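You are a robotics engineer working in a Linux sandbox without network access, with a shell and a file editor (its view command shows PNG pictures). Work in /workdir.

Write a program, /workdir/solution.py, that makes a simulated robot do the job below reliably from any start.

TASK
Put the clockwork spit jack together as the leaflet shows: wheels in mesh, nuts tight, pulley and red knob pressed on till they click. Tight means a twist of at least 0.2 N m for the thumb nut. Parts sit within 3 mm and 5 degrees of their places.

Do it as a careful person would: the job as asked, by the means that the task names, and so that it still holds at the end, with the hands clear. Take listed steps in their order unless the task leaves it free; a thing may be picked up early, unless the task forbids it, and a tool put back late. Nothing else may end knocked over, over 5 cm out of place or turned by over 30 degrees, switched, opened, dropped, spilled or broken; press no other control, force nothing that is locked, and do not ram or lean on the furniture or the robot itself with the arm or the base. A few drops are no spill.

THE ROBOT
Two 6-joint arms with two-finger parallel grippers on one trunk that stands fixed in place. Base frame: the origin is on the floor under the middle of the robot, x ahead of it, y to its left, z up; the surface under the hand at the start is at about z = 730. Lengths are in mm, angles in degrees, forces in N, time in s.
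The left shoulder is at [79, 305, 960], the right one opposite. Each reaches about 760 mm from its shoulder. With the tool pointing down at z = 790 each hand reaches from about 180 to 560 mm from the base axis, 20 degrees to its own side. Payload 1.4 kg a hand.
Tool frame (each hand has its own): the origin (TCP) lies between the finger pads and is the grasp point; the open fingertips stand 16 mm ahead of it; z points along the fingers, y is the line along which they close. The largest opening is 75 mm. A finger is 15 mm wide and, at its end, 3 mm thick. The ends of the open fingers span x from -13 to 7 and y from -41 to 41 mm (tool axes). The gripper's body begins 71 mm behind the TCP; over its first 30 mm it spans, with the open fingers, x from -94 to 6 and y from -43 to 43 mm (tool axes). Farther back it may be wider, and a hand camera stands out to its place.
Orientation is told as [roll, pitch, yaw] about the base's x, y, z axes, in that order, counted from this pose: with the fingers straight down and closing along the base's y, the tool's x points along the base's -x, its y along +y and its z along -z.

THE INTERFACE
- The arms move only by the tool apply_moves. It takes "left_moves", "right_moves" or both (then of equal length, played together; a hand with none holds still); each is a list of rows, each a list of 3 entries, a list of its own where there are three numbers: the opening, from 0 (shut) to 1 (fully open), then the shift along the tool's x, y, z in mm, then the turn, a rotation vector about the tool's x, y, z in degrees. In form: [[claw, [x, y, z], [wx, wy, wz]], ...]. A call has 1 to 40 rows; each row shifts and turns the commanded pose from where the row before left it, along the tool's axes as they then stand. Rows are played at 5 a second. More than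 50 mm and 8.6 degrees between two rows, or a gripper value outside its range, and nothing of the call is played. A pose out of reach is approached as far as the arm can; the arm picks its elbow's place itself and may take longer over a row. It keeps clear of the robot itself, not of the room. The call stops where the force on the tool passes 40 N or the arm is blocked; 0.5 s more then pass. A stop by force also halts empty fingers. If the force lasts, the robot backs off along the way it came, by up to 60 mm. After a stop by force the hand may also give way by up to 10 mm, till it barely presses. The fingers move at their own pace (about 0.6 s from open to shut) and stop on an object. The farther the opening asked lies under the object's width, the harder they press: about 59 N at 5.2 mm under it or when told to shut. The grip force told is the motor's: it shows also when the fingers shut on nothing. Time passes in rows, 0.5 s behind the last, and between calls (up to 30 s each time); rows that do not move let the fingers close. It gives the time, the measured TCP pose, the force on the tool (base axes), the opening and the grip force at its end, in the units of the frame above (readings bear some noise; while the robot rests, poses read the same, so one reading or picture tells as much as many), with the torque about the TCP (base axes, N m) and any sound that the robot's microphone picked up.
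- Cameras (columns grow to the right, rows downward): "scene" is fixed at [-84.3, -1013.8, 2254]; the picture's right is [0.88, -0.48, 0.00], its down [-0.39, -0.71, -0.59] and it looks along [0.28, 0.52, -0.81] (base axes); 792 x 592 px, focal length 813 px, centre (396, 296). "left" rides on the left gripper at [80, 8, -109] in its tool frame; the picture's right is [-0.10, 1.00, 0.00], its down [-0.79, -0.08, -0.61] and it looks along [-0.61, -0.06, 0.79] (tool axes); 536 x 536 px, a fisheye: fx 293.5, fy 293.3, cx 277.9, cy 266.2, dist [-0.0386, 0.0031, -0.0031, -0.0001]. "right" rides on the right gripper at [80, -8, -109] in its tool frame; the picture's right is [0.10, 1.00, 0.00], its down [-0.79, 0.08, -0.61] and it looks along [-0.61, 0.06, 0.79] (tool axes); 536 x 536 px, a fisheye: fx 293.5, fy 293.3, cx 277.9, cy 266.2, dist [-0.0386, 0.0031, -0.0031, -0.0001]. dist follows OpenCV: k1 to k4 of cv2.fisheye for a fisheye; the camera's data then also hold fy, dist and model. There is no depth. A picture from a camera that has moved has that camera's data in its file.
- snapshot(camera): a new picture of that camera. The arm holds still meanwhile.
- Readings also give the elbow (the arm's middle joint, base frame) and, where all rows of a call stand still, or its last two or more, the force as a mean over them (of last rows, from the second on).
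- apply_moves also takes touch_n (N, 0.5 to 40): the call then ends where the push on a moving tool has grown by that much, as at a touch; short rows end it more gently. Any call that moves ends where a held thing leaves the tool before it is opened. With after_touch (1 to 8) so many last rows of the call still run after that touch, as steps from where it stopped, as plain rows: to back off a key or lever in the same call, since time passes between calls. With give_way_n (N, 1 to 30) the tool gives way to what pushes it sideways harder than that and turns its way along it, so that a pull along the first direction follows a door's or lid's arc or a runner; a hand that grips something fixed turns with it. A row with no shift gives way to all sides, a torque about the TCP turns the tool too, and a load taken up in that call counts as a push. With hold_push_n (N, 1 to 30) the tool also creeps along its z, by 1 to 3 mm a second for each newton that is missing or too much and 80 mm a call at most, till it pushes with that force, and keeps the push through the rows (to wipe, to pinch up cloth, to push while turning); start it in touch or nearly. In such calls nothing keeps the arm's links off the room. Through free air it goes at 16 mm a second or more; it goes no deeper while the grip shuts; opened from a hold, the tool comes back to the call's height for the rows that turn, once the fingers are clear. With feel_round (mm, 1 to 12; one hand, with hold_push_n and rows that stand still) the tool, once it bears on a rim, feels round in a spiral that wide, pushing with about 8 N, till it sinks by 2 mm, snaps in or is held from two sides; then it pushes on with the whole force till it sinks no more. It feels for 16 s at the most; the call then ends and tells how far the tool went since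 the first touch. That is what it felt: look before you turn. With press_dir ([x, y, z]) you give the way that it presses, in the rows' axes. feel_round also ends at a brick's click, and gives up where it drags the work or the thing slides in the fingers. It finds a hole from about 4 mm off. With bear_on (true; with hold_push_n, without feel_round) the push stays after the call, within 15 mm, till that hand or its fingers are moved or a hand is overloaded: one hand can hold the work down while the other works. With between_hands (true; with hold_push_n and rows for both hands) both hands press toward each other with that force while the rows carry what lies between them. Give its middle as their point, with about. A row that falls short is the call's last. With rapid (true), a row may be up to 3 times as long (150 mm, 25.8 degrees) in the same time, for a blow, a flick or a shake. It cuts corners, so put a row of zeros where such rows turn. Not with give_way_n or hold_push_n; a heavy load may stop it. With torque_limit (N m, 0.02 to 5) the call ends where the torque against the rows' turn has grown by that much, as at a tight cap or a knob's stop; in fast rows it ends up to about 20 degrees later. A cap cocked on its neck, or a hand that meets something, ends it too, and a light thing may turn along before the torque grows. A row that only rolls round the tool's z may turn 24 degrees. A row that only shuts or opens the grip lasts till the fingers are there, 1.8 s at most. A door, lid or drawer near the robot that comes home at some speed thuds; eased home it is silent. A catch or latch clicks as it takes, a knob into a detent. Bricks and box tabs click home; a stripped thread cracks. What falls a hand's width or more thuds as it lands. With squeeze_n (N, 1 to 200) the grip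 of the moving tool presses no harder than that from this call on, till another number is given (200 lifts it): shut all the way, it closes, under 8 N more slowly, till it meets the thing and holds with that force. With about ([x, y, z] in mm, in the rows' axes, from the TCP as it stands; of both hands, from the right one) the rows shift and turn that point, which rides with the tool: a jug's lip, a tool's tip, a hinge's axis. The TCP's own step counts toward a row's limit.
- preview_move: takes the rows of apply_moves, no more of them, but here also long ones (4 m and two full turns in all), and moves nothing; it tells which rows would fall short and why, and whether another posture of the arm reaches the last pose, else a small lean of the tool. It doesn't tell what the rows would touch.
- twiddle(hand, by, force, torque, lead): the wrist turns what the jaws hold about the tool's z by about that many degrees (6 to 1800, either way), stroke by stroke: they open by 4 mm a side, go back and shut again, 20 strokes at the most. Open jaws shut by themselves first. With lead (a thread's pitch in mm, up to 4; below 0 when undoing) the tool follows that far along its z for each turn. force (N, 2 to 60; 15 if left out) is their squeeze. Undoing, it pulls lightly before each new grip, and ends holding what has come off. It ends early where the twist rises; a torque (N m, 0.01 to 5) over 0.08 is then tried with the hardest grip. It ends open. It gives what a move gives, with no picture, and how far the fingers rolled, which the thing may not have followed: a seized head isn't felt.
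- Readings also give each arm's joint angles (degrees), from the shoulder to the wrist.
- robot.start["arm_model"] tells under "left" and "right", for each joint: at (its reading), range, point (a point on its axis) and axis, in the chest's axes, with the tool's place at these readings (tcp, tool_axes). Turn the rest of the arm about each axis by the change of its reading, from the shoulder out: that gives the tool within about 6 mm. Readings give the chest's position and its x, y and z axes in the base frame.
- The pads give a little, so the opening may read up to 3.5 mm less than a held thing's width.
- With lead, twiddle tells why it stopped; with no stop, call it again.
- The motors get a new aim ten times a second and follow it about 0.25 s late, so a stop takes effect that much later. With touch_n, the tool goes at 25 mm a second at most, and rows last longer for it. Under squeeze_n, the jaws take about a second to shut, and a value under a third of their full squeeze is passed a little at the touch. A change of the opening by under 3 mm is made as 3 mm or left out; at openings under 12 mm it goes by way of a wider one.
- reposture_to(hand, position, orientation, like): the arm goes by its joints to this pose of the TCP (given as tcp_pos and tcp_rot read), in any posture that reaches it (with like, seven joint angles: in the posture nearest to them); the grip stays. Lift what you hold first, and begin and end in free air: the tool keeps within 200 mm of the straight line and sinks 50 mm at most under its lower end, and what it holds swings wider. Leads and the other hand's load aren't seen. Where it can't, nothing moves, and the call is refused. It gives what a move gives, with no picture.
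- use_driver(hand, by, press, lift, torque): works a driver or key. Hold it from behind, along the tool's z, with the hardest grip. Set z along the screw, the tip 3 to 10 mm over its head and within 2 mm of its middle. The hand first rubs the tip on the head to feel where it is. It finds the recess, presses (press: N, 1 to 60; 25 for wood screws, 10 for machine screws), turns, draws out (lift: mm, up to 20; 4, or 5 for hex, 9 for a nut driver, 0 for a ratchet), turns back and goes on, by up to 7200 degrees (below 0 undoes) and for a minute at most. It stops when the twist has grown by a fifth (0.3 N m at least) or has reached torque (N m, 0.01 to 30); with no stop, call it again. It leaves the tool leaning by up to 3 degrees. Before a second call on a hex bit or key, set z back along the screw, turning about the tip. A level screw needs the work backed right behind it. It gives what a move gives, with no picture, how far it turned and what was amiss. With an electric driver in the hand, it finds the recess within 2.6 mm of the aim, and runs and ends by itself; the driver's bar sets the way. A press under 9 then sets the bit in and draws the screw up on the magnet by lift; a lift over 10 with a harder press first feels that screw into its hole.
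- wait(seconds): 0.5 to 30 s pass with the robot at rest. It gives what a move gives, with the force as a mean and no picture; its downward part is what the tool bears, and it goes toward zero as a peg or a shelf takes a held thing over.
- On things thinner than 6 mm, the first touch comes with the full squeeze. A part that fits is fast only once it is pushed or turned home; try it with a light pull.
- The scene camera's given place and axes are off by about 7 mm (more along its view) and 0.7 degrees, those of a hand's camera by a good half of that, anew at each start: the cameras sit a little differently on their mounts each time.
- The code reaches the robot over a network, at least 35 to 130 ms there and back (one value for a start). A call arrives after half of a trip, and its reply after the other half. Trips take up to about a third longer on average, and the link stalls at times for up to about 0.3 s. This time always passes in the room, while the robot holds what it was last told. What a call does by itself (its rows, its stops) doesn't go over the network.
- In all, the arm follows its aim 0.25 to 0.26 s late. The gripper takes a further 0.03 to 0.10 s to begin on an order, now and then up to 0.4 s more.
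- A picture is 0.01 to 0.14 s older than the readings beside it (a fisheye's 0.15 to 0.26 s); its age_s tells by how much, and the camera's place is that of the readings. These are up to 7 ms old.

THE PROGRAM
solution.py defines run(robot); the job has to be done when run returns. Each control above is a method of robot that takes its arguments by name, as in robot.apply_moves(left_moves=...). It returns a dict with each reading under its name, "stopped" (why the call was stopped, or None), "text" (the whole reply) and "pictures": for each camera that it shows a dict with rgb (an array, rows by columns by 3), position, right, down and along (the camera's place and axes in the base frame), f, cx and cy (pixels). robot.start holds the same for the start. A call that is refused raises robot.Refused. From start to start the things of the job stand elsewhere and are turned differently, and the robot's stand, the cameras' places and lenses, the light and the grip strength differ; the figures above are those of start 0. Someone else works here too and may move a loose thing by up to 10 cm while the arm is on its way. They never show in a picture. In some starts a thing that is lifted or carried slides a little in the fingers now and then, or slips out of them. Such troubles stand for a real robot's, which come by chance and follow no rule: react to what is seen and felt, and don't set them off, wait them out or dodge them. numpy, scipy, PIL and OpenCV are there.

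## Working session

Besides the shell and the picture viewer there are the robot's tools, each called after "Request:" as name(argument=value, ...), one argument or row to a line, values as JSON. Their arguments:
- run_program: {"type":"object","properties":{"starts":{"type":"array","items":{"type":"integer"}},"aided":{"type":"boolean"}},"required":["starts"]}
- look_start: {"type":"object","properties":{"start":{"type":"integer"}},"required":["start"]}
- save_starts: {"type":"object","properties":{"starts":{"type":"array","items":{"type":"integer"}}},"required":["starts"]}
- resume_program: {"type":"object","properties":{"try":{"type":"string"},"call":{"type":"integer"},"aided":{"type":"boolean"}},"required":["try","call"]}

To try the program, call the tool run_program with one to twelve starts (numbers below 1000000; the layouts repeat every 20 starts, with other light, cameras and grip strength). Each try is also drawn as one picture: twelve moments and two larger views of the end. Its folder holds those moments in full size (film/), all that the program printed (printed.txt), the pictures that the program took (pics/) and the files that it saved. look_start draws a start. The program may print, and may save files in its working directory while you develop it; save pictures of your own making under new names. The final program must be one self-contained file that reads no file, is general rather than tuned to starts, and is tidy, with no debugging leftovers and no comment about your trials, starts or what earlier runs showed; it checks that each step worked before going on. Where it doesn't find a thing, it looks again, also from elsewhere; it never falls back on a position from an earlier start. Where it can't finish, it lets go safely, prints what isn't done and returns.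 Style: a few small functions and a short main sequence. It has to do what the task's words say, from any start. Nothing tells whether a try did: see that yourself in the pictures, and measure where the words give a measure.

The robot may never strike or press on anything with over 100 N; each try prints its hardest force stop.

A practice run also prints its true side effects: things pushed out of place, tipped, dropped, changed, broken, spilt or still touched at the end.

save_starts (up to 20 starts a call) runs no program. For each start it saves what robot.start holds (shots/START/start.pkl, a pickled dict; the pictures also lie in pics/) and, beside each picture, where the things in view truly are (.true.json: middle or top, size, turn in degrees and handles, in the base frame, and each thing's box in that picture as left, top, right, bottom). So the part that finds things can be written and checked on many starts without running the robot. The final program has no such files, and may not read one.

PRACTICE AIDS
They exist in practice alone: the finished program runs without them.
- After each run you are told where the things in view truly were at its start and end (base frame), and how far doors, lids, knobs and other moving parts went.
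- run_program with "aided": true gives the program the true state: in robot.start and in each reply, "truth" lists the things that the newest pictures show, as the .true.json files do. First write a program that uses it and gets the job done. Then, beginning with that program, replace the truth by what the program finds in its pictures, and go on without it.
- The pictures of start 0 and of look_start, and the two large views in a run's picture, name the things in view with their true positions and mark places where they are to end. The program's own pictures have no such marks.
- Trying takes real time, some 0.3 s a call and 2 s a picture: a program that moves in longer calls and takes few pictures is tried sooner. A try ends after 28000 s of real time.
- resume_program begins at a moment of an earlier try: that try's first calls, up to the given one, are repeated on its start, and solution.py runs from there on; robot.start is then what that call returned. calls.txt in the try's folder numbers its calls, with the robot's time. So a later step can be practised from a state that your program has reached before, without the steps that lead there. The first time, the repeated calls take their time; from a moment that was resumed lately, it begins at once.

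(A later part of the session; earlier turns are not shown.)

```bash
cd /workdir; cat src/75_seat.py src/80_main.py src/90_run.py t/common.py build.py
```

```text
# ---------------------------------------------------------------- putting parts on their pegs

HOME = 2.3     # a part that comes this near to its height is down
TIGHT = 0.42   # the twist on a nut to go for, with the wrist's friction


def seat_pose(frame_pose, seat, yaw=0.0):
    return frame_pose @ pose([*seat.at, seat.height], turn(UP, yaw))


def seat_stop(bench, seat):
    poses = np.concatenate([seat_pose(bench.frame.T, seat, yaw) @ seat.kind.twins for yaw in seat.yaws])
    return Stop(poses, 0.0, bench.relief().rise(seat.kind.shape, poses[0]), True)


def find_jack(bench, view, blockers=()):
    """The frame's pose as one view shows it."""
    trust = trust_about(bench.frame.T, view.T, [1.5, 1.5, 1.5, 0.3, 0.3, 0.3])
    spread = np.linalg.inv(trust) + np.diag(np.square([5, 5, 0, 0, 0, 3]))
    T, share, _ = fit(bench.jack(), bench.frame.T, [view], np.linalg.inv(spread), (6, 4, 3, 2, 1.5, 1, 1, 0.7, 0.7), blockers)
    say('jack', round(share, 2), gap(T, bench.frame.T))
    snap(view, bench.frame.middle, 130, [(bench.jack(), T), *blockers], f'jack {share:.2f}')
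    if share < 0.28:
        bench.frame.sure = False
        raise Stuck("the frame isn't where it was")
    bench.move_jack(T)
    return T


def hover(bench, arm, seat):
    """Hangs a held part over its peg and measures both; gives the pose that it is to end in."""
    stop, goal = next_stop(bench, arm, [seat_stop(bench, seat)])
    place = inverse(bench.frame.T) @ goal
    bench.go(arm, raised(goal, stop.rise) @ inverse(arm.held))
    view = arm.look()
    in_hand(arm, view)
    return seat.kind.nearest(find_jack(bench, view, [(arm.thing.shape, arm.part)]) @ place, arm.part)


def tap_in(arm, seat, goal):
    """Taps a part on its peg's tip, each time at the likeliest place, till it slips over it; gives its offset from the goal then."""
    tip, errors = raised(goal, seat.lead), np.stack(np.meshgrid(*[np.arange(-6, 6.1, 0.5)] * 3, indexing="ij"), -1)
    along = errors @ unit(tip[:3, 3] - (arm.tool() @ arm.mount())[:3, 3])    # a camera errs most along its line of sight
    odds = (1 + ((errors ** 2).sum(-1) - along ** 2) / 6 + along ** 2 / 24) ** -3.5
    for _ in range(round(20 / seat.catch ** 2) + 8):
        rim = (odds * errors[..., 2]).sum() / odds.sum()
        wish = errors[:, :, 0, :2].reshape(-1, 2)[cv2.GaussianBlur(odds.sum(2), (0, 0), 2).argmax()]
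        steer(arm, tip, [*wish, rim + 4])
        arm.settle(pose([*wish, rim + 3]) @ tip @ inverse(arm.held), 1.0, arm.held[:3, 3], 2)
        at = steer(arm, tip, [*wish, rim - 5], 2)
        if at[2] < rim - 1.5:
            at = steer(arm, tip, [*at[:2], rim - 9], 2)
        caught, below = 0.9 * np.exp(-((errors - at)[..., :2] ** 2).sum(-1) ** 2 / seat.catch ** 4) + 0.003, errors[..., 2] - at[2]
        inside = odds * caught * (1 + (np.minimum(below, 7) - seat.sink) ** 2 / 3) ** -3
        odds = odds * (1 - caught) * (1 + below ** 2 / 3) ** -3
        say('tap', wish, round(rim, 1), at, arm.force, (inside.sum() / odds.sum()).round(2))
        if inside.sum() > 4 * odds.sum():
            return at + seat.lead * UP
        odds += inside
    raise Stuck(f"the {seat.kind.name} doesn't find its peg")


def slide_home(arm, goal, at):
    """Lowers a part along its peg; where it catches, a toothed one is turned to and fro and any other shifted."""
    toothed = arm.thing.kind in (large_wheel, small_wheel, fly)
    for k in range(13):
        twist = (-1) ** k * 8 * ((k + 1) // 2 % 3) if toothed else 0
        aside, turned = turn(UP, 135 * k)[:2, 0] * min(k, 3) * (not toothed), goal @ pose(R=turn(UP, twist))
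        for height in np.r_[np.arange(at[2] - (12 if k == 0 else 5), 6, -12), -4 if k == 0 else -2]:
            at = steer(arm, turned, [*0.7 * at[:2] + aside, height])
            say('slide', twist, aside, height, at, arm.force)
            if at[2] > height + 4:
                break
        if at[2] < HOME:
            return
    raise Stuck(f"the {arm.thing.kind.name} doesn't go home")


def press_home(arm, goal, at):
    """Presses a part on, harder and harder, till it clicks."""
    for arm.push in range(6, 31, 3):
        at = steer(arm, goal, at - UP)
        say('press', arm.push, at, arm.force)
        if "snap" in arm.reply["text"] or "click" in arm.reply["text"]:
            return
    raise Stuck(f"the {arm.thing.kind.name} doesn't click")


def mount(bench, arm, seat):
    """Puts the part in a hand on its seat; a nut only on top of its thread."""
    thing, goal = arm.thing, hover(bench, arm, seat)
    at = tap_in(arm, seat, goal)
    if seat.kind in (pulley, knob):
        press_home(arm, goal, at)
    elif seat.kind is not nut:
        slide_home(arm, goal, at)
    say('end', gap(arm.part, goal))
    yaw = heading((inverse(bench.frame.T) @ arm.part)[:3, 0]) if len(seat.yaws) > 1 else seat.yaws[0]
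    let_go(bench, arm, raised(seat_pose(bench.frame.T, seat, yaw), (seat.lead - seat.sink) * (seat.kind is nut)))
    view = arm.look()
    T, share, _ = fit(thing.shape, thing.T, [view], np.array([2, 2, 2, 0.5, 0.5, 4]), blockers=bench.bodies_near(thing.middle, thing))
    say('seated', seat.kind.name, round(share, 2), gap(T, thing.T))
    snap(view, thing.middle, thing.shape.radius + 25, [(thing.shape, T)], f'seated {share:.2f}')
    thing.seat = seat


def sweep(bench, arm, thing):
    """The longest run of free tool poses that grip a nut and go clockwise round it, 8 degrees apart."""
    grip, turns = pose([0, 0, 9.5], FINGERS_DOWN) @ pose([0, 0, -9.5]), np.arange(0, 720, 8)
    poses = np.array([raised(thing.T, -angle / 360 % 1 * 0) @ pose(R=turn(UP, -angle)) @ grip for angle in turns])
    free = (arm.ease(poses) > 5) & (bench.relief(without=thing).hand_room(poses, 36) > 1.0)
    ends = np.flatnonzero(np.diff(np.r_[0, free, 0])).reshape(-1, 2)
    first, last = ends[np.diff(ends).argmax()] if len(ends) else (0, 0)
    return poses[first:min(last, first + 30)]


def twist_on(arm, thing):
    """The torque about a nut's axis that the hand bears."""
    return arm.torque[2] + np.cross(arm.tool()[:3, 3] - thing.T[:3, 3], arm.force)[2] / 1000


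def regrip(arm, poses, squeeze):
    """Turns the open hand back through the poses and shuts it at the first."""
    here = np.argmin([np.linalg.norm(arm.solve(T) - arm.joints) for T in poses])
    arm.follow([arm.solve(T) for T in poses[here::-1]], free=True)
    arm.settle(poses[0], 1.5, tries=2)
    arm.grip(0, squeeze_n=squeeze)
    if abs(arm.width - 24.5) > 3.5:
        raise Stuck("the fingers missed the nut")


def ease_off(arm):
    arm.follow([arm.joints])
    arm.grip(35)


def tighten(arm, thing, poses):
    """Turns a nut on by small steps, feeling the twist; tells whether it is tight."""
    regrip(arm, poses, 60)
    twists = []
    for angle in range(4, min(8 * len(poses), 81), 4):
        arm.follow([arm.solve(nudged(poses[0], np.r_[0, 0, 0, -angle * UP], thing.T[:3, 3]))])
        twists.append(twist_on(arm, thing))
        if twists[-1] > TIGHT:
            break
    say('tighten', np.round(twists, 2).tolist())
    ease_off(arm)
    return min(twists[-2:]) > 0.75 * TIGHT


def screw_down(bench, thing):
    """Spins a nut down its thread, stroke by stroke, and tightens it."""
    arm = max(bench.arms, key=lambda arm: len(sweep(bench, arm, thing)) - np.linalg.norm(arm.tool()[:3, 3] - thing.middle) / 100)
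    if len(poses := sweep(bench, arm, thing)) < 6:
        raise Stuck("there is no room to turn a nut")
    bench.go(arm, raised(poses[len(poses) // 2], 30), 35)
    find_jack(bench, arm.look())
    poses, turned = sweep(bench, arm, thing), 0
    arm.settle(raised(poses[len(poses) // 2], 15), 1.5)
    arm.move(poses[len(poses) // 2], 4)
    while turned < 12 * 360:
        regrip(arm, poses, 25)
        stopped = arm.follow([arm.solve(raised(T, -1.5 - k / 45)) for k, T in enumerate(poses)], torque_limit=0.15)
        stroke = 8 * np.argmin([np.linalg.norm(arm.solve(T) - arm.joints) for T in poses]) + 8
        say('stroke', turned, stroke, stopped, (arm.tool() - poses[0])[:3, 3], arm.force, twist_on(arm, thing).round(2))
        ease_off(arm)
        turned += stroke
        thing.T = raised(thing.T, -min(stroke / 360, thing.T[2, 3] - seat_pose(bench.frame.T, thing.seat)[2, 3]))
        poses = sweep(bench, arm, thing)
        if (stopped or turned > 7 * 360) and tighten(arm, thing, poses):
            thing.T = seat_pose(bench.frame.T, thing.seat)
            return arm.move(raised(arm.tool(), 30), 6)
    raise Stuck("a nut doesn't come tight")
# ---------------------------------------------------------------- the job

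def whole_jack():
    return Shape(FRAME.placed(pose()), *[seat.kind.shape.placed(seat_pose(pose(), seat, seat.yaws[0])) for seat in SEATS])


def footing(T, point):
    """How far a point lies outside the frame's plate, with the frame at T."""
    return np.linalg.norm(np.maximum(np.abs(carry(inverse(T), point)[:2]) - FRAME.corners.max(0)[:2], 0))


def in_the_way(bench, site):
    """A loose part that would lie too near the jack on this site to be taken up with ease."""
    for thing in bench.loose:
        distance = footing(site, thing.middle) - thing.shape.radius
        if distance < 100:
            plain = taking(bench, bench.relief(), thing.kind, thing.T @ thing.kind.twins)[0].min()
            beside = taking(bench, Relief([bench.mat, Thing(whole_jack(), site), *bench.loose]), thing.kind, thing.T @ thing.kind.twins)[0].min()
            if distance < 12 or beside > plain + REGRASP:
                return thing


def choose_site(bench):
    """The frame's place for the work: on the bare table within easy reach of both hands, with few parts in the way."""
    sites = [pose([x, y, TABLE_TOP], turn(UP, heading(bench.mat.T[:3, 0]) - 90)) for x in range(280, 351, 5) for y in range(-60, 61, 10)]
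    sites = [T for T in sites if 70 - TABLE_HALF[0] < carry(inverse(bench.mat.T), T[:3, 3])[0] < -195]
    return min(sites, key=lambda T: np.linalg.norm(T[:2, 3] - [310, 0]) / 60
               + sum(np.clip((60 - footing(T, thing.middle)) / 30, 0, 1) for thing in bench.loose))


def bring_frame(bench):
    """Clears a place in front of the robot and carries the frame there."""
    site = choose_site(bench)
    while thing := in_the_way(bench, site):
        stops = list(rests(thing, free_spots(bench, thing), False))
        aside = Stop(np.concatenate([stop.poses for stop in stops]), np.concatenate([stop.extra for stop in stops]), 25, False)
        arm = fetch(bench, lambda: thing, aside)
        put_down(bench, arm, next_stop(bench, arm, [aside])[1])
    bench.frame.sure = True
    goal = Stop(np.array([site, site @ pose(R=turn(UP, 180))]), np.array([0, 3.0]), 45, False)
    arm = fetch(bench, lambda: bench.frame, goal)
    put_down(bench, arm, next_stop(bench, arm, [goal])[1])
    find_jack(bench, arm.look())


def part_for(bench, seat):
    """The handiest loose part for a seat."""
    if not any(thing.kind is seat.kind for thing in bench.loose):
        search(bench, seat.kind)
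    place = seat_pose(bench.frame.T, seat)[:3, 3]
    return min((thing for thing in bench.loose if thing.kind is seat.kind), key=lambda thing: np.linalg.norm(thing.middle - place))


def fill(bench, seat):
    """Puts a part on a seat and makes it fast."""
    if not any(thing.seat == seat for thing in bench.seated):
        mount(bench, fetch(bench, lambda: part_for(bench, seat), seat_stop(bench, seat)), seat)
    if seat.kind is nut:
        screw_down(bench, next(thing for thing in bench.seated if thing.seat == seat))


def persist(bench, step, *arguments):
    """Does a step, beginning anew with empty hands where something goes amiss."""
    for tries_left in range(7, -1, -1):
        try:
            return step(bench, *arguments)
        except Stuck as trouble:
            say('TROUBLE', trouble)
            recover(bench)
            if not tries_left:
                raise
def run(robot):
    bench = Bench(robot)
    try:
        get_bearings(bench)
        persist(bench, bring_frame)
        for seat in SEATS:
            persist(bench, fill, seat)
    except (Stuck, robot.Refused) as trouble:
        print(f"Not done, as {trouble}:", ", ".join(seat.kind.name for seat in SEATS if seat not in [thing.seat for thing in bench.seated]))
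    for arm in bench.arms:
        bench.park(arm)
import pickle,time,sys,io,glob,traceback,os,resource
np.set_printoptions(precision=1,suppress=True,linewidth=220,legacy='1.25')
cv2.setNumThreads(1)
G=globals()
class Rec:
    def __init__(s,robot,n=0): s.r=robot; s.start=robot.start; s.Refused=robot.Refused; s.n=n; s.f=open('log.txt','w',buffering=1); s.truth=robot.start.get('truth') or []; G['LOG']=s; s.clock=0
    def say(s,*a): print(f'[{s.n}]',*a,file=s.f)
    def __getattr__(s,name):
        def call(**k):
            r=getattr(s.r,name)(**k); s.n+=name!='preview_move'
            if r.get('truth'): s.truth=r['truth']
            if name!='snapshot':
                side=k.get('hand') or ('left' if 'left_moves' in k else 'right'); o={a:b for a,b in k.items() if 'moves' not in a}; s.clock=r.get('clock')
                extra=[l for l in r['text'].split('\n') if l and 'joints allow' not in l and not l.startswith(('left_','right_','clock','chest','truth'))]
                s.say(side[0],len(k.get(side+'_moves',[])),o or '',r.get(side+'_tcp_pos'),'F',r.get(side+'_wrist_force'),'M',r.get(side+'_torque'),'w',r.get(side+'_gripper_width'),r.get(side+'_gripper_force'),'!! '*bool(extra)+' | '.join(extra)[:300])
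            return r
        return call
def say(*a): LOG.say('##',*a)
class Pk(pickle.Pickler):
    def persistent_id(s,o):
        if isinstance(o,(Rec,)): return 'LOG'
        if isinstance(o,Seat): return ('seat',SEATS.index(o))
        if isinstance(o,(type,Shape,Kind)):
            for k,v in G.items():
                if v is o: return k
class Upk(pickle.Unpickler):
    def persistent_load(s,k): return SEATS[k[1]] if isinstance(k,tuple) else G[k]
def keep(name,o):
    o.known=(None,None); pics=[(a.picture,a.reply) for a in o.arms]
    for a in o.arms: a.picture=dict(a.picture,rgb=np.zeros((536,536,0),np.uint8)); a.reply={k:v for k,v in a.reply.items() if k!='pictures'}
    Pk(open(f'{name}.pk','wb')).dump((LOG.n,o)); say('=====',name,'clock',LOG.clock,'cpu',round(time.process_time()),'MB',resource.getrusage(0).ru_maxrss//1024,time.strftime('%H:%M'))
def back(robot,path):
    Rec(robot); LOG.n,o=Upk(open(path,'rb')).load(); return o
def snap(v,c,half,things,name):
    c=np.array(c,float); z=unit(c-v.eye); x=unit(np.cross(z,UP)) if abs(z[2])<0.97 else unit(np.cross(v.T[:3,1],z)); y=np.cross(z,x); scale=150/half
    a,b=np.meshgrid((np.arange(300)-150)/scale,(np.arange(300)-150)/scale); im=cv2.remap(v.rgb,v.project(c+a[...,None]*x+b[...,None]*y).astype(np.float32),None,cv2.INTER_CUBIC)
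    im=(255*(im/255)**.65).astype(np.uint8); L=np.linalg.norm(c-v.eye)
    for k,(s,T) in enumerate(things):
        for p in v.trace(s,T,[t for j,t in enumerate(things) if j!=k],2.5)[0]-v.eye:
            u=int(round(p@x/(p@z)*L*scale+150)); w=int(round(p@y/(p@z)*L*scale+150))
            if 0<=u<299 and 0<=w<299: im[w:w+1+(half<60),u:u+1+(half<60)]=[(0,255,0),(255,0,255),(0,255,255),(255,0,0)][k%4]
    cv2.putText(im,f'{LOG.n} {name}',(2,14),0,.5,(255,255,0),1); cv2.imwrite(f'x{LOG.n:04d}_{name.split()[0]}.jpg',im[...,::-1])
    G.setdefault('VIEWS',open('views.pk','wb')); pickle.dump((LOG.n,name,v.arm.side,v.q,v.width,v.T,[T for s,T in things],LOG.truth),VIEWS); VIEWS.flush()
_persist=persist
def persist(bench,step,*a):
    keep('s%d'%SEATS.index(a[0]) if a else step.__name__,bench); return _persist(bench,step,*a)
_run=run
def run(robot):
    try: _run(Rec(robot))
    except Exception: say('CRASH',traceback.format_exc()); raise
    say('===== finished',LOG.clock,round(time.process_time()),time.strftime('%H:%M'))
def resume(robot,path,last=17):
    B=back(robot,path); name=os.path.basename(path)[:-3]; first=int(name[1:]) if name[0]=='s' else 0
    try:
        if name=='bring_frame': persist(B,bring_frame)
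        for seat in SEATS[first:last]: persist(B,fill,seat)
        keep('s%d'%last,B)
    except Exception: say('CRASH',traceback.format_exc()); raise
    for a in B.arms: B.park(a)
#!/usr/bin/env python3
"""build.py [test.py ...] : concatenates src (and tests) into solution.py; with no test, the debug lines are stripped"""
import glob,sys,re
parts=[open(f).read().strip('\n') for f in sorted(glob.glob('/workdir/src/*.py'))]
if len(sys.argv)==1: parts=['\n'.join(l for l in p.split('\n') if not re.match(r'\s*(say|snap)\(',l)) for p in parts]
parts+=[open(f).read() for f in sys.argv[1:]]
text='\n\n\n'.join(parts)+'\n'; compile(text,'solution.py','exec')
open('/workdir/solution.py','w').write(text)
```

```bash
cd /workdir/runs/029_start13; grep -E "##|!!" log.txt | awk -F'[][]' '$2>=286 && $2<=312' | cut -c1-220; echo ......; grep -E "##|!!" log.txt | awk -F'[][]' '$2>=790' | cut -c1-200 | grep -v " tap " 
```

```text
[288] ## seated pillar 0.42 [-0.5 -1.   1.   0.1 -0.1 -0.7]
[288] ## ===== s7 clock 638.7 cpu 87 MB 351 20:44
[288] ## plan bridge 0 cost 1.9 0.4 1
[292] ## approach bridge right 823 [ 1.1 -2.2  0.6  0.1  0.   0.1] 9.6 [45.5 -0.9 23.9] [-0.1  0.1 -1. ]
[294] ## at [0.4 0.6 1.8] [ 0.   0.5 -0.9  0.5 -0.1  0.1]
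[297] ## in hand (452, array([ 0.1, -0.1,  0.4,  0.3,  0.3,  0.3])) (375, array([ 0.1, -0.1,  0.3,  0.3,  0.4,  0.3]))
[297] ## next True 0.5 0
[297] ## next True 0.5 0
[300] ## in hand (335, array([-0.7,  0.2,  0.4,  0.1, -0.1, -0.1])) (272, array([-0.8,  0.2,  0.5,  0.1, -0.2, -0.1]))
[300] ## jack 0.53 [-1.3  0.3  1.4  0.   0.3 -0.2]
[305] ## tap [0. 0.] 0.0 [-0.1 -0.1 -8.9] [-0.7  0.7 -3.9] 1380.07
[306] ## slide 0 [0. 0.] -4.0 [0.9 1.1 1.8] [ 0.5 -1.2  0.6]
[306] ## end [ 0.9  1.1  1.8  0.5 -0.3  0. ]
[310] ## seated bridge 0.53 [ 0.  -0.   3.9  1.   0.1 -0.2]
[310] ## ===== s8 clock 685.8 cpu 88 MB 351 20:44
[310] ## plan thumb nut 0 cost 1.4 0.7 1
......
[797] ## TROUBLE the ratchet doesn't find its peg
[798] ## next False 1.8 0
[800] ## in hand (23, array([ 0.1, -0. ,  0.1, -0.1,  0.2,  0. ])) (19, array([ 0.2, -0.1, -0.1, -0.1,  0.5,  0.1]))
[802] ## down [-4.6  1.2  0.2  0.6  0.8  0.4] [-2.1 -0.5  9.8]
[813] ## inspect ratchet 35 ((2.3029679174962374, 31.39356696279958), 0)
[813] ## plan ratchet 0 cost 2.2 1.1 1
[816] ## approach ratchet left 32 [ 1.8 -1.   0.1  0.   0.  -1.1] 31.6 [-1.3  0.  18.9] [ 0.2  0.  -1. ]
[819] ## at [0.4 0.  0.4] [-0.1 -0.3 -0.9  1.4  0.  -0.6]
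[822] ## in hand (26, array([ 0.2, -0.2,  0.1, -0.1,  0.4,  0.2])) (21, array([-0.9, -0.3,  1.6,  0.1, -0.1,  0. ]))
[822] ## next True 1.4 0
[822] ## next True 1.4 0
[824] ## in hand (16, array([-0.1, -0.2,  0.2,  0.1,  0.2,  0.1])) (14, array([-1.8, -0.2,  2.6,  0.1, -0.5, -0.3]))
[824] ## jack 0.41 [ 1.  -0.2  2.6  0.9  0.   0.1]
[830] ## slide 0 [0. 0.] -4.0 [-0.3 -0.5  0.5] [-0.6 -0.1  5.8]
[830] ## end [-0.3 -0.5  0.5  0.5  0.6  0.2]
[834] ## seated ratchet 0.09 [-0.1  0.6  0.5 -0.1  0.   2.2]
[834] ## ===== s12 clock 1753.8 cpu 111 MB 389 20:56
[834] ## plan pawl 0 cost 2.2 1.1 1
[837] ## approach pawl left 75 [-0.6 -1.2  0.  -0.   0.   0.4] 12 [-1.3  0.  18.9] [ 0.2  0.  -1. ]
[843] ## at [-0.6  0.2 -0.7] [ 0.1  0.1 -1.6  1.3  0.1 -0.5]
[846] ## in hand (29, array([-0.8,  0.1,  0. , -0. ,  0.4, -0.2])) (26, array([-1.7, -0.1,  1.6,  0. ,  1.7, -0.2]))
[846] ## next True 1.1 0
[846] ## next True 1.1 0
[849] ## in hand (27, array([-0.1,  0. , -0. , -0. ,  0.3,  0.1])) (13, array([-4.7, -0.3,  7. ,  0.1, -8.1,  0.3]))
[849] ## jack 0.34 [ 0.6  0.6  2.8  1.  -0.1  0.2]
[855] ## slide 0 [0. 0.] -4.0 [ 1.  -0.1  2.3] [-2.2  0.6  9.7]
[856] ## slide 0 [-0.7  0.7] -2.0 [1.  0.  2.4] [-0.2 -0.8  8.9]
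[857] ## slide 0 [-0. -2.] -2.0 [ 0.9 -0.4  2.5] [-0.5  1.9  6.9]
[858] ## slide 0 [2.1 2.1] -2.0 [1.3 0.2 2.4] [-2.7  0.4 10.6]
[859] ## slide 0 [-3.  0.] -2.0 [ 1.4 -0.2  3. ] [ 2.1 -0.8  4. ]
[860] ## slide 0 [ 2.1 -2.1] -2.0 [ 1.5 -0.5  2.4] [-2.6  1.7  5. ]
[861] ## slide 0 [0. 3.] -2.0 [1.6 0.  3. ] [ 0.3 -1.5  5.5]
[862] ## slide 0 [-2.1 -2.1] -2.0 [ 1.3 -0.4  2.6] [-1.8  3.2  6.9]
[863] ## slide 0 [ 3. -0.] -2.0 [ 1.9 -0.   2.4] [-4.1  1.   6.3]
[864] ## slide 0 [-2.1  2.1] -2.0 [1.6 0.2 2.9] [ 1.8 -0.2  5.8]
[865] ## slide 0 [ 0. -3.] -2.0 [ 1.5 -0.3  2.5] [-2.6  2.7  6.1]
[866] ## slide 0 [2.1 2.1] -2.0 [ 1.8 -0.2  2.5] [-1.5 -0.4 10.5]
[867] ## slide 0 [-3.  0.] -2.0 [ 1.2 -0.5  2.9] [1.8 0.3 3.5]
[867] ## TROUBLE the pawl doesn't go home
[868] ## next False 1.1 0
[870] ## in hand (8, array([ 0. , -0.1,  0.1,  0. ,  0.3, -0. ])) (5, array([-4.9, -0.4,  7.5,  0.2, -7.9,  0.1]))
[872] ## down [-0.5 -0.2  1.4 -0.   0.1 -0.2] [-2.2 -0.4 10.9]
[883] ## inspect pawl 28 ((3.3216131893957885, 10.731221084804583), 10)
[883] ## plan pawl 10 cost 4.5 1.7 1
[886] ## approach pawl left 17 [ 1.1  1.1  0.   1.1 -0.5 -1.1] 12 [-1.3  0.5 18.9] [ 0.2 -0.1 -1. ]
[888] ## at [ 0.2  0.3 -0.5] [ 0.1 -0.2 -1.   1.5  0.1 -0.6]
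[891] ## in hand (3, array([-0.1,  0. ,  0.1,  0. ,  0.3, -0.4])) (9, array([ 1.6, -0. , -2.4,  0. , 11.4, -0. ]))
[891] ## next True 4.7 0
[891] ## next True 4.7 0
[893] ## in hand (13, array([-0. , -0.1, -0. ,  0.1, -0.4,  0.2])) (9, array([-0.2, -0.1,  0.1,  0.1, -1.7,  0. ]))
[893] ## jack 0.31 [-0.1 -0.5  2.8  0.4 -0.  -0.3]
[902] ## slide 0 [0. 0.] -4.0 [1.5 0.3 3.9] [-0.8  2.8 12.4]
[903] ## slide 0 [-0.7  0.7] -2.0 [1.4 0.4 3.9] [-0.6  1.6 10.1]
[904] ## slide 0 [-0. -2.] -2.0 [1.5 0.2 3.9] [-0.9  3.2 10.9]
[905] ## slide 0 [2.1 2.1] -2.0 [2.  1.1 4. ] [-1.6 -0.7  9. ]
[906] ## slide 0 [-3.  0.] -2.0 [ 1.3 -0.   3.8] [ 0.5  1.  12.1]
[907] ## slide 0 [ 2.1 -2.1] -2.0 [ 1.8 -0.3  4.1] [-1.3  1.9  9.4]
[908] ## slide 0 [0. 3.] -2.0 [1.8 0.6 4.2] [ 0.4 -1.5  5.5]
[909] ## slide 0 [-2.1 -2.1] -2.0 [ 1.1 -0.1  3.4] [ 0.   3.4 13.2]
[910] ## slide 0 [ 3. -0.] -2.0 [1.5 0.5 3.8] [-2.3  0.9 11.7]
[911] ## slide 0 [-2.1  2.1] -2.0 [1.5 0.3 4.2] [0.8 0.3 6.8]
[912] ## slide 0 [ 0. -3.] -2.0 [ 1.6 -0.4  4. ] [-1.4  3.1 10.4]
[913] ## slide 0 [2.1 2.1] -2.0 [1.6 0.4 3.9] [-1.6  0.2 11. ]
[914] ## slide 0 [-3.  0.] -2.0 [1.4 0.2 3.7] [ 1.  2. 12.]
[914] ## TROUBLE the pawl doesn't go home
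[915] ## next False 2.0 15
[917] ## in hand (8, array([ 0.3, -0.1,  0.1,  0.1,  0.2, -0.1])) (7, array([ 1.6, -0.1, -2.1,  0. ,  3.9,  0.1]))
[919] ## down [-2.   0.8 -0.3  0.1  0.5  0.1] [-0.9  1.2  8.2]
[930] ## inspect pawl 33 ((2.4104338266932364, 15.240232554083937), 0)
[930] ## plan pawl 0 cost 1.9 1.1 1
[932] ## approach pawl left 13 [ 1.3  0.2  0.   0.  -0.   1.1] 12 [-1.3 -0.5 18.9] [ 0.2  0.1 -1. ]
[932] ## TROUBLE the pawl isn't where it was
[940] ## inspect pawl 26 ((0.7725026659667477, 0.6615485812875496), 0)
[940] ## plan pawl 0 cost 2.1 1.1 1
[942] ## approach pawl left 22 [ 1.9  0.1  0.   0.  -0.   1.1] 12 [-1.3 -0.5 18.9] [ 0.2  0.1 -1. ]
[945] ## at [0.6 0.2 0.6] [ 0.  -0.5 -0.8  1.4  0.1 -0.5]
[948] ## in hand (8, array([-1.2, -0. , -0.3, -0. , -0.1, -0.1])) (8, array([-0.8,  0.1, -0.7, -0. ,  1.9, -0.2]))
[948] ## next True 2.3 0
[948] ## next True 2.3 0
[950] ## in hand (4, array([-0. , -0.2,  0. ,  0.1,  0.3,  0. ])) (2, array([ -7.4,  -0.3,   7.9,   0.2, -21.1,   0.3]))
[950] ## jack 0.35 [-0.4 -1.5  2.9  0.7 -0.1  0. ]
[969] ## slide 0 [0. 0.] -4.0 [ 0.7 -0.   1.7] [0.  1.3 7.1]
[969] ## end [ 0.7 -0.   1.7  0.1  0.2  0.1]
[973] ## seated pawl 0.2 [ 0.8 -1.2  1.  -0.  -0.   0. ]
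[973] ## ===== s13 clock 2016.5 cpu 121 MB 389 20:59
[973] ## plan key 0 cost 1.3 0.4 1
[976] ## approach key right 77 [ 3.1 -1.1  0.1  0.   0.  -1.6] 4.6 [-1.3  0.  43.9] [ 0.2  0.  -1. ]
[978] ## at [-0.4  0.   1.9] [-0.2 -0.4  0.1 -0.2  0.1 -0. ]
[981] ## in hand (34, array([ 1. ,  0.4, -0.2, -0.5,  0.5, -0.3])) (36, array([ 2.9,  0.1, -4.4,  0. , -4.3,  0.6]))
[981] ## next True 1.1 0
[981] ## next True 1.1 0
[984] ## in hand (21, array([-0.2,  0.3, -0.1, -0.1,  0.2,  0.2])) (17, array([ 0.9,  0.2, -2.2, -0.2,  2.7,  0.2]))
[984] ## jack 0.48 [-1.2  0.4  2.   0.5  0.1 -0. ]
[999] ## slide 0 [0. 0.] -4.0 [-1.3 -0.9  2.2] [1.1 1.1 7.1]
[999] ## end [-1.3 -0.9  2.2 -0.1 -0.   0. ]
[1003] ## seated key 0.13 [-0.3  0.6  0.6 -0.  -0.   4.4]
[1003] ## ===== s14 clock 2065.8 cpu 122 MB 389 21:00
[1003] ## plan pulley 0 cost 1.7 0.7 1
[1004] r 40  [389.3, -254.8, 842.6] F [1.2, 0.0, 0.1] M [-0.03, 0.04, -0.02] w 43.0 0.0 !! heard: thud
[1006] ## approach pulley right 101 [ 2.3  0.3  0.2 -0.  -0.  -0. ] 30.2 [-1.3  0.  18.9] [ 0.2  0.  -1. ]
[1009] ## at [-0.2 -0.  -1. ] [-0.  -0.5  0.6 -0.4  0.  -0.2]
[1012] ## in hand (83, array([ 0.2,  0.2,  0.1, -0.1,  0.1,  0. ])) (69, array([-0.2,  0.2,  0.6, -0.2, -0.5,  0.1]))
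[1012] ## next True 0.6 0
[1012] ## next True 0.6 0
[1014] ## in hand (60, array([-0.2,  0.1,  0.2,  0.2, -1.4, -0.1])) (58, array([ -3.4,  -0.5,  -0.1,   0.1, -38.1,  -0.2]))
[1014] ## jack 0.34 [ 1.   0.2  2.   0.4 -0.1  0.1]
[1020] ## press 6 [-0.2  0.6 -1.5] [-1.2 -1.6  5.8]
[1021] ## press 9 [-0.5  0.2 -1.9] [2.2 2.6 5.3]
[1022] ## press 12 [-0.5  0.2 -2.2] [-1.1 -3.1 12.3]
[1023] ## press 15 [-0.5 -0.1 -2.6] [-1.4 -2.  15.5]
[1024] ## press 18 [-0.7 -0.5 -3.9] [-1.9 -1.8 20.7]
[1025] ## press 21 [-0.7 -0.5 -3.8] [-0.4 -0.5 23.4]
[1026] ## press 24 [-0.7 -0.7 -4.3] [-1.7 -2.5 25.9]
[1027] ## press 27 [-2.  -2.9 -6.5] [-1.2 -0.8 29. ]
[1028] ## press 30 [-2.1 -2.6 -6. ] [-1.5 -0.4 27.5]
[1028] ## TROUBLE the pulley doesn't click
[1029] ## next False 0.7 0
[1032] ## in hand (4, array([-0.2, -0.1, -0.5, -0.1,  0.3,  0. ])) (5, array([ 2.2, -0.3, -3.7,  0. ,  2.7, -0.1]))
[1034] ## down [-1.1 -0.2  2.9 -0.   0.1 -0.1] [-0.9 -0.1  9.1]
[1045] ## inspect pulley 88 ((0.8099936481983335, 0.06843769224057458), 0)
[1045] ## plan pulley 0 cost 1.7 0.7 1
[1047] ## approach pulley right 32 [ 2.1 -0.2  0.   0.   0.  -0. ] 30.2 [-1.3  0.  18.9] [ 0.2  0.  -1. ]
[1051] ## at [0.9 1.  0.4] [ 0.  -0.9  0.7 -0.4  0.   0.1]
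[1054] ## in hand (8, array([ 0.7,  0.2, -0.2,  0. , -0.2, -0. ])) (6, array([ 0.8,  0.3, -0.4,  0. , -0.8, -0. ]))
[1054] ## next True 0.8 0
[1054] ## next True 0.8 0
[1057] ## in hand (48, array([-0.2,  0.1,  0.1,  0.1, -0.4, -0.1])) (38, array([ -3.6,  -0.3,   0.2,   0.1, -38.2,   0. ]))
[1057] ## jack 0.43 [-0.4 -0.1  1.1  0.3 -0.  -0.1]
[1063] ## press 6 [-0.9  1.  -0.2] [-1.4 -2.   4.7]
[1064] ## press 9 [-1.1  0.7 -1.3] [-0.9 -0.6 10.4]
[1065] ## press 12 [-1.2  0.4 -2. ] [ 0.3  0.1 13.8]
[1066] ## press 15 [-1.1  0.2 -2.1] [ 0.6  2.  16.4]
[1067] ## press 18 [-1.2  0.3 -2.6] [-3.  -2.3 17.9]
[1068] ## press 21 [-1.2  0.2 -2.4] [-1.1 -1.8 22.5]
[1069] ## press 24 [-1.3  0.2 -2.4] [-0.8 -2.8 24.7]
[1070] ## press 27 [-1.4 -0.1 -3.7] [-1.6 -1.3 26.7]
[1071] r 1  [297.8, 36.2, 815.1] F [1.0, 0.6, 27.7] M [-0.21, 0.2, -0.01] w 29.0 58.6 !! heard: snap
[1071] ## press 30 [-2.5 -2.  -9.7] [ 1.   0.6 27.7]
[1071] ## end [-2.5 -2.  -9.7 -0.4  0.2 -0. ]
[1075] ## seated pulley 0.75 [-1.   0.9 -0.6 -0.2  0.1  0.4]
[1075] ## ===== s15 clock 2194.2 cpu 128 MB 401 21:02
[1075] ## plan bell 0 cost 1.6 0.5 1
[1077] ## approach bell right 219 [ 0.4  0.   0.1  0.   0.1 -0. ] 15.8 [-1.3  0.  38.4] [ 0.2  0.  -1. ]
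[1082] ## at [0.3 0.2 0.4] [ 0.1 -0.8  0.8 -0.5  0.1  0.1]
[1085] ## in hand (221, array([ 0.2,  0.1, -0.4,  0.1,  0.4, -0.1])) (187, array([ 0.3,  0.1, -0.5,  0.1,  0.5, -0.1]))
[1085] ## next True 0.5 0
[1085] ## next True 0.5 0
[1087] ## in hand (119, array([-0. , -0.1,  0. ,  0.1, -0.1, -0.1])) (98, array([ 0. , -0. , -0. ,  0.1, -0.1, -0.1]))
[1087] ## jack 0.45 [-0.7 -0.4  0.7 -0.1  0.1 -0. ]
[1093] ## slide 0 [0. 0.] -4.0 [ 0.6  0.4 -0.9] [0.3 0.9 4.6]
[1093] ## end [ 0.6  0.4 -0.9 -0.2  0.1 -0.1]
[1097] ## seated bell 0.48 [-0.1  0.6 -0.4 -0.2  0.3  1.3]
[1097] ## ===== s16 clock 2226.2 cpu 129 MB 415 21:02
[1097] ## plan red knob 0 cost 1.9 1.0 1
[1099] ## approach red knob right 54 [ 4.3 -3.5  0.   0.   0.   0. ] 13.2 [-1.3  0.  18.9] [ 0.2  0.  -1. ]
[1104] ## at [ 0.   0.2 -1.4] [ 0.  -0.6  0.3 -0.3 -0.  -0.2]
[1107] ## in hand (25, array([ 0.2,  0.1, -0.1, -0. ,  0.1, -0. ])) (24, array([ 1.3,  0.1, -0.1, -0.1, 11.5,  0. ]))
[1107] ## next True 1.1 0
[1107] ## next True 1.1 0
[1109] ## in hand (12, array([ 0.1,  0. ,  0.2, -0. , -0.1,  0. ])) (12, array([-0.5,  0. ,  0.9, -0. , -1.7,  0. ]))
[1109] ## jack 0.47 [ 0.4 -0.3  0.7 -0.   0.1 -0.1]
[1115] ## press 6 [ 1.3  2.1 -1.7] [-1.  -0.4  8.3]
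[1116] ## press 9 [ 1.3  2.1 -1.9] [-1.  -0.4 11.3]
[1117] ## press 12 [ 1.1  2.  -2.5] [-0.7 -1.2 12.3]
[1118] r 1  [288.3, -14.2, 853.2] F [0.3, -1.1, 14.5] M [0.01, 0.01, -0.01] w 12.4 58.3 !! heard: snap
[1118] ## press 15 [ 1.9  1.8 -2.9] [ 0.3 -1.1 14.5]
[1118] ## end [ 1.9  1.8 -2.9  0.  -0.1 -0.1]
[1122] ## seated red knob 0.69 [ 0.2  0.6  0.8 -0.  -0.   0.1]
[1123] ## ===== finished 2269.2 131 21:03
```

```bash
cd /workdir; sed -n 1,156p dev.py | grep -n "^def \|^class " ; cd runs/029_start13; ls x*.jpg | tr '\n' ' '; sed -n '/^\[984\]/,/^\[1005\]/p' log.txt | cut -c1-170
```

```text
8:def crop(v,c,half=50,scale=5,things=(),blockers=(),gamma=0.75,aspect=1.0,dots=True):
21:def tile(ims,cols,out='/workdir/v/m.png',labels=None):
27:def edge_ids(shape,T,eye,spacing):
32:def fit_dims(make,x,obs,blurs=(2,1.5,1,1,.7,.7,.7),prior=2.0,free=None,cams=False):
66:class Fake:
68:def arms_of(start): return {s:Arm(Fake(start),s) for s in ('left','right')}
69:def gridim(im,u0,v0,sc,step=10,su=1,sv=1):
77:def load(path,show=True):
92:def truthW(st,F):
94:def partviews(runs=('009_start3','009_start13','008_start3','008_start13','008_start12','008_start8')):
102:def load2(path):
110:def calib2(path):
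122:def rundir(n): return sorted(glob.glob(f'/workdir/runs/02[678]_start{n}'))[-1]
123:def truth_of(st,log):
129:def cached(n,redo=False):
145:def scene(n):
149:def say(*a): pass
150:def snap(*a): pass
151:def bench_of(n):
x0092_pick.jpg x0102_hand.jpg x0105_hand.jpg x0112_jack.jpg x0114_pick.jpg x0119_hand.jpg x0121_hand.jpg x0121_jack.jpg x0134_seated.jpg x0136_pick.jpg x0144_hand.jpg x0146_hand.jpg x0146_jack.jpg x0159_seated.jpg x0161_pick.jpg x0167_hand.jpg x0170_hand.jpg x0170_jack.jpg x0182_seated.jpg x0184_pick.jpg x0189_hand.jpg x0191_hand.jpg x0191_jack.jpg x0202_seated.jpg x0204_pick.jpg x0209_hand.jpg x0211_hand.jpg x0211_jack.jpg x0225_seated.jpg x0227_pick.jpg x0232_hand.jpg x0235_hand.jpg x0235_jack.jpg x0252_seated.jpg x0255_pick.jpg x0260_hand.jpg x0262_hand.jpg x0262_jack.jpg x0288_seated.jpg x0292_pick.jpg x0297_hand.jpg x0300_hand.jpg x0300_jack.jpg x0310_seated.jpg x0313_pick.jpg x0320_hand.jpg x0322_hand.jpg x0322_jack.jpg x0331_seated.jpg x0333_jack.jpg x0406_inspect.jpg x0411_pick.jpg x0423_hand.jpg x0426_hand.jpg x0426_jack.jpg x0435_seated.jpg x0437_jack.jpg x0490_inspect.jpg x0493_pick.jpg x0500_hand.jpg x0503_hand.jpg x0503_jack.jpg x0512_seated.jpg x0516_jack.jpg x0589_pick.jpg x0598_hand.jpg x0601_hand.jpg x0601_jack.jpg x0624_hand.jpg x0638_inspect.jpg x0640_pick.jpg x0646_hand.jpg x0648_hand.jpg x0648_jack.jpg x0670_hand.jpg x0683_inspect.jpg x0685_pick.jpg x0691_hand.jpg x0693_hand.jpg x0693_jack.jpg x0800_hand.jpg x0813_inspect.jpg x0816_pick.jpg x0822_hand.jpg x0824_hand.jpg x0824_jack.jpg x0834_seated.jpg x0837_pick.jpg x0846_hand.jpg x0849_hand.jpg x0849_jack.jpg x0870_hand.jpg x0883_inspect.jpg x0886_pick.jpg x0891_hand.jpg x0893_hand.jpg x0893_jack.jpg x0917_hand.jpg x0930_inspect.jpg x0932_pick.jpg x0940_inspect.jpg x0942_pick.jpg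 x0948_hand.jpg x0950_hand.jpg x0950_jack.jpg x0973_seated.jpg x0976_pick.jpg x0981_hand.jpg x0984_hand.jpg x0984_jack.jpg x1003_seated.jpg x1006_pick.jpg x1012_hand.jpg x1014_hand.jpg x1014_jack.jpg x1032_hand.jpg x1045_inspect.jpg x1047_pick.jpg x1054_hand.jpg x1057_hand.jpg x1057_jack.jpg x1075_seated.jpg x1077_pick.jpg x1085_hand.jpg x1087_hand.jpg x1087_jack.jpg x1097_seated.jpg x1099_pick.jpg x1107_hand.jpg x1109_hand.jpg x1109_jack.jpg x1122_seated.jpg [984] ## in hand (21, array([-0.2,  0.3, -0.1, -0.1,  0.2,  0.2])) (17, array([ 0.9,  0.2, -2.2, -0.2,  2.7,  0.2]))
[984] ## jack 0.48 [-1.2  0.4  2.   0.5  0.1 -0. ]
[985] r 2  [291.2, 87.2, 869.7] F [2.4, 3.5, 0.8] M [-0.08, -0.01, -0.04] w 4.0 57.9 
[986] r 2  [291.8, 87.2, 869.9] F [0.6, 1.2, -0.6] M [-0.03, 0.04, -0.02] w 4.0 58.1 
[987] r 2  [290.8, 84.9, 870.1] F [0.3, -0.1, -1.7] M [0.05, -0.01, 0.01] w 4.0 57.9 
[988] r 5  [291.4, 86.3, 864.2] F [0.2, 0.9, 4.5] M [0.02, 0.05, 0.0] w 4.0 57.8 
[989] r 4  [291.7, 86.3, 863.8] F [0.6, 1.4, 6.7] M [-0.02, 0.06, 0.01] w 4.0 57.7 
[989] ## tap [0. 0.] 0.0 [ 1.6  0.5 -2.1] [0.6 1.4 6.7] 0.01
[990] r 2  [289.4, 85.7, 866.0] F [-1.3, -3.6, -0.9] M [0.04, -0.04, 0.01] w 4.0 58.2 
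[991] r 2  [291.2, 87.5, 865.6] F [0.4, 1.6, -1.3] M [-0.01, 0.01, 0.01] w 4.0 58.5 
[992] r 2  [289.7, 86.9, 869.8] F [0.1, -0.5, -1.3] M [-0.02, -0.01, -0.01] w 4.0 58.3 
[993] r 6  [291.0, 87.9, 863.7] F [0.7, 0.9, 5.3] M [-0.05, 0.04, 0.04] w 4.0 58.3 
[993] ## tap [0.  0.5] -1.7 [ 0.8  2.2 -1.8] [0.7 0.9 5.3] 0.0
[994] r 2  [289.5, 86.0, 870.1] F [-0.6, -1.2, -1.4] M [0.01, -0.02, 0.07] w 4.0 58.0 
[995] r 2  [290.5, 87.8, 868.8] F [1.6, 2.7, 0.0] M [0.02, 0.08, 0.01] w 4.0 58.4 
[996] r 2  [289.2, 85.6, 868.6] F [-0.3, -0.6, -1.3] M [0.0, 0.01, 0.03] w 4.0 58.1 
[997] r 5  [290.0, 84.9, 857.4] F [1.0, 2.5, 2.6] M [0.01, -0.03, -0.03] w 4.0 57.6 
[998] r 2  [291.3, 84.5, 857.6] F [1.1, 4.0, 1.9] M [-0.04, 0.0, 0.02] w 4.0 58.5 
[998] ## tap [-0.5  0.5] -1.8 [-1.1 -0.5 -8.8] [1.1 4.  1.9] 314.4
[999] r 3  [291.1, 84.1, 856.6] F [1.1, 1.1, 7.1] M [0.0, 0.0, 0.01] w 4.0 58.0 
[999] ## slide 0 [0. 0.] -4.0 [-1.3 -0.9  2.2] [1.1 1.1 7.1]
[999] ## end [-1.3 -0.9  2.2 -0.1 -0.   0. ]
[1000] r 1  [291.2, 84.0, 857.0] F [0.4, 0.1, 3.8] M [0.02, -0.03, 0.03] w 4.0 57.8 
[1001] r 1  [291.1, 83.2, 853.3] F [-2.3, -1.8, 0.3] M [0.01, 0.0, -0.04] w 12.1 0.5 
[1002] r 5  [292.7, 82.1, 877.0] F [0.1, -0.6, -0.9] M [0.03, -0.03, -0.04] w 12.1 1.2 
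[1003] ## seated key 0.13 [-0.3  0.6  0.6 -0.  -0.   4.4]
[1003] ## ===== s14 clock 2065.8 cpu 122 MB 389 21:00
[1003] ## plan pulley 0 cost 1.7 0.7 1
[1004] r 40  [389.3, -254.8, 842.6] F [1.2, 0.0, 0.1] M [-0.03, 0.04, -0.02] w 43.0 0.0 !! heard: thud
[1005] r 6  [387.0, -254.9, 780.6] F [-0.9, -0.8, 0.1] M [0.01, 0.03, 0.04] w 43.0 0.1 
```

```bash
cd /workdir; cat > mont.py <<'E'
#!/usr/bin/env python3
"""mont.py rundir pat1 pat2 ... : tiles crops into v/m.png"""
import sys,glob,cv2,numpy as np
d=sys.argv[1]; d=glob.glob(f'/workdir/runs/{d}*')[0]; fs=[]
for p in sys.argv[2:]: fs+=sorted(glob.glob(f'{d}/x{p}*.jpg' if p[0].isdigit() else f'{d}/x*_{p}.jpg'))
ims=[cv2.imread(f) for f in fs]; n=min(len(ims),5 if len(ims)>12 else 4)
while len(ims)%n: ims.append(0*ims[0])
cv2.imwrite('/workdir/v/m.png',np.vstack([np.hstack(ims[i:i+n]) for i in range(0,len(ims),n)]))
E
python3 mont.py 029 0300 0310 0834 0973 0981 0984 1003 1014
```

```text
(no output)
```

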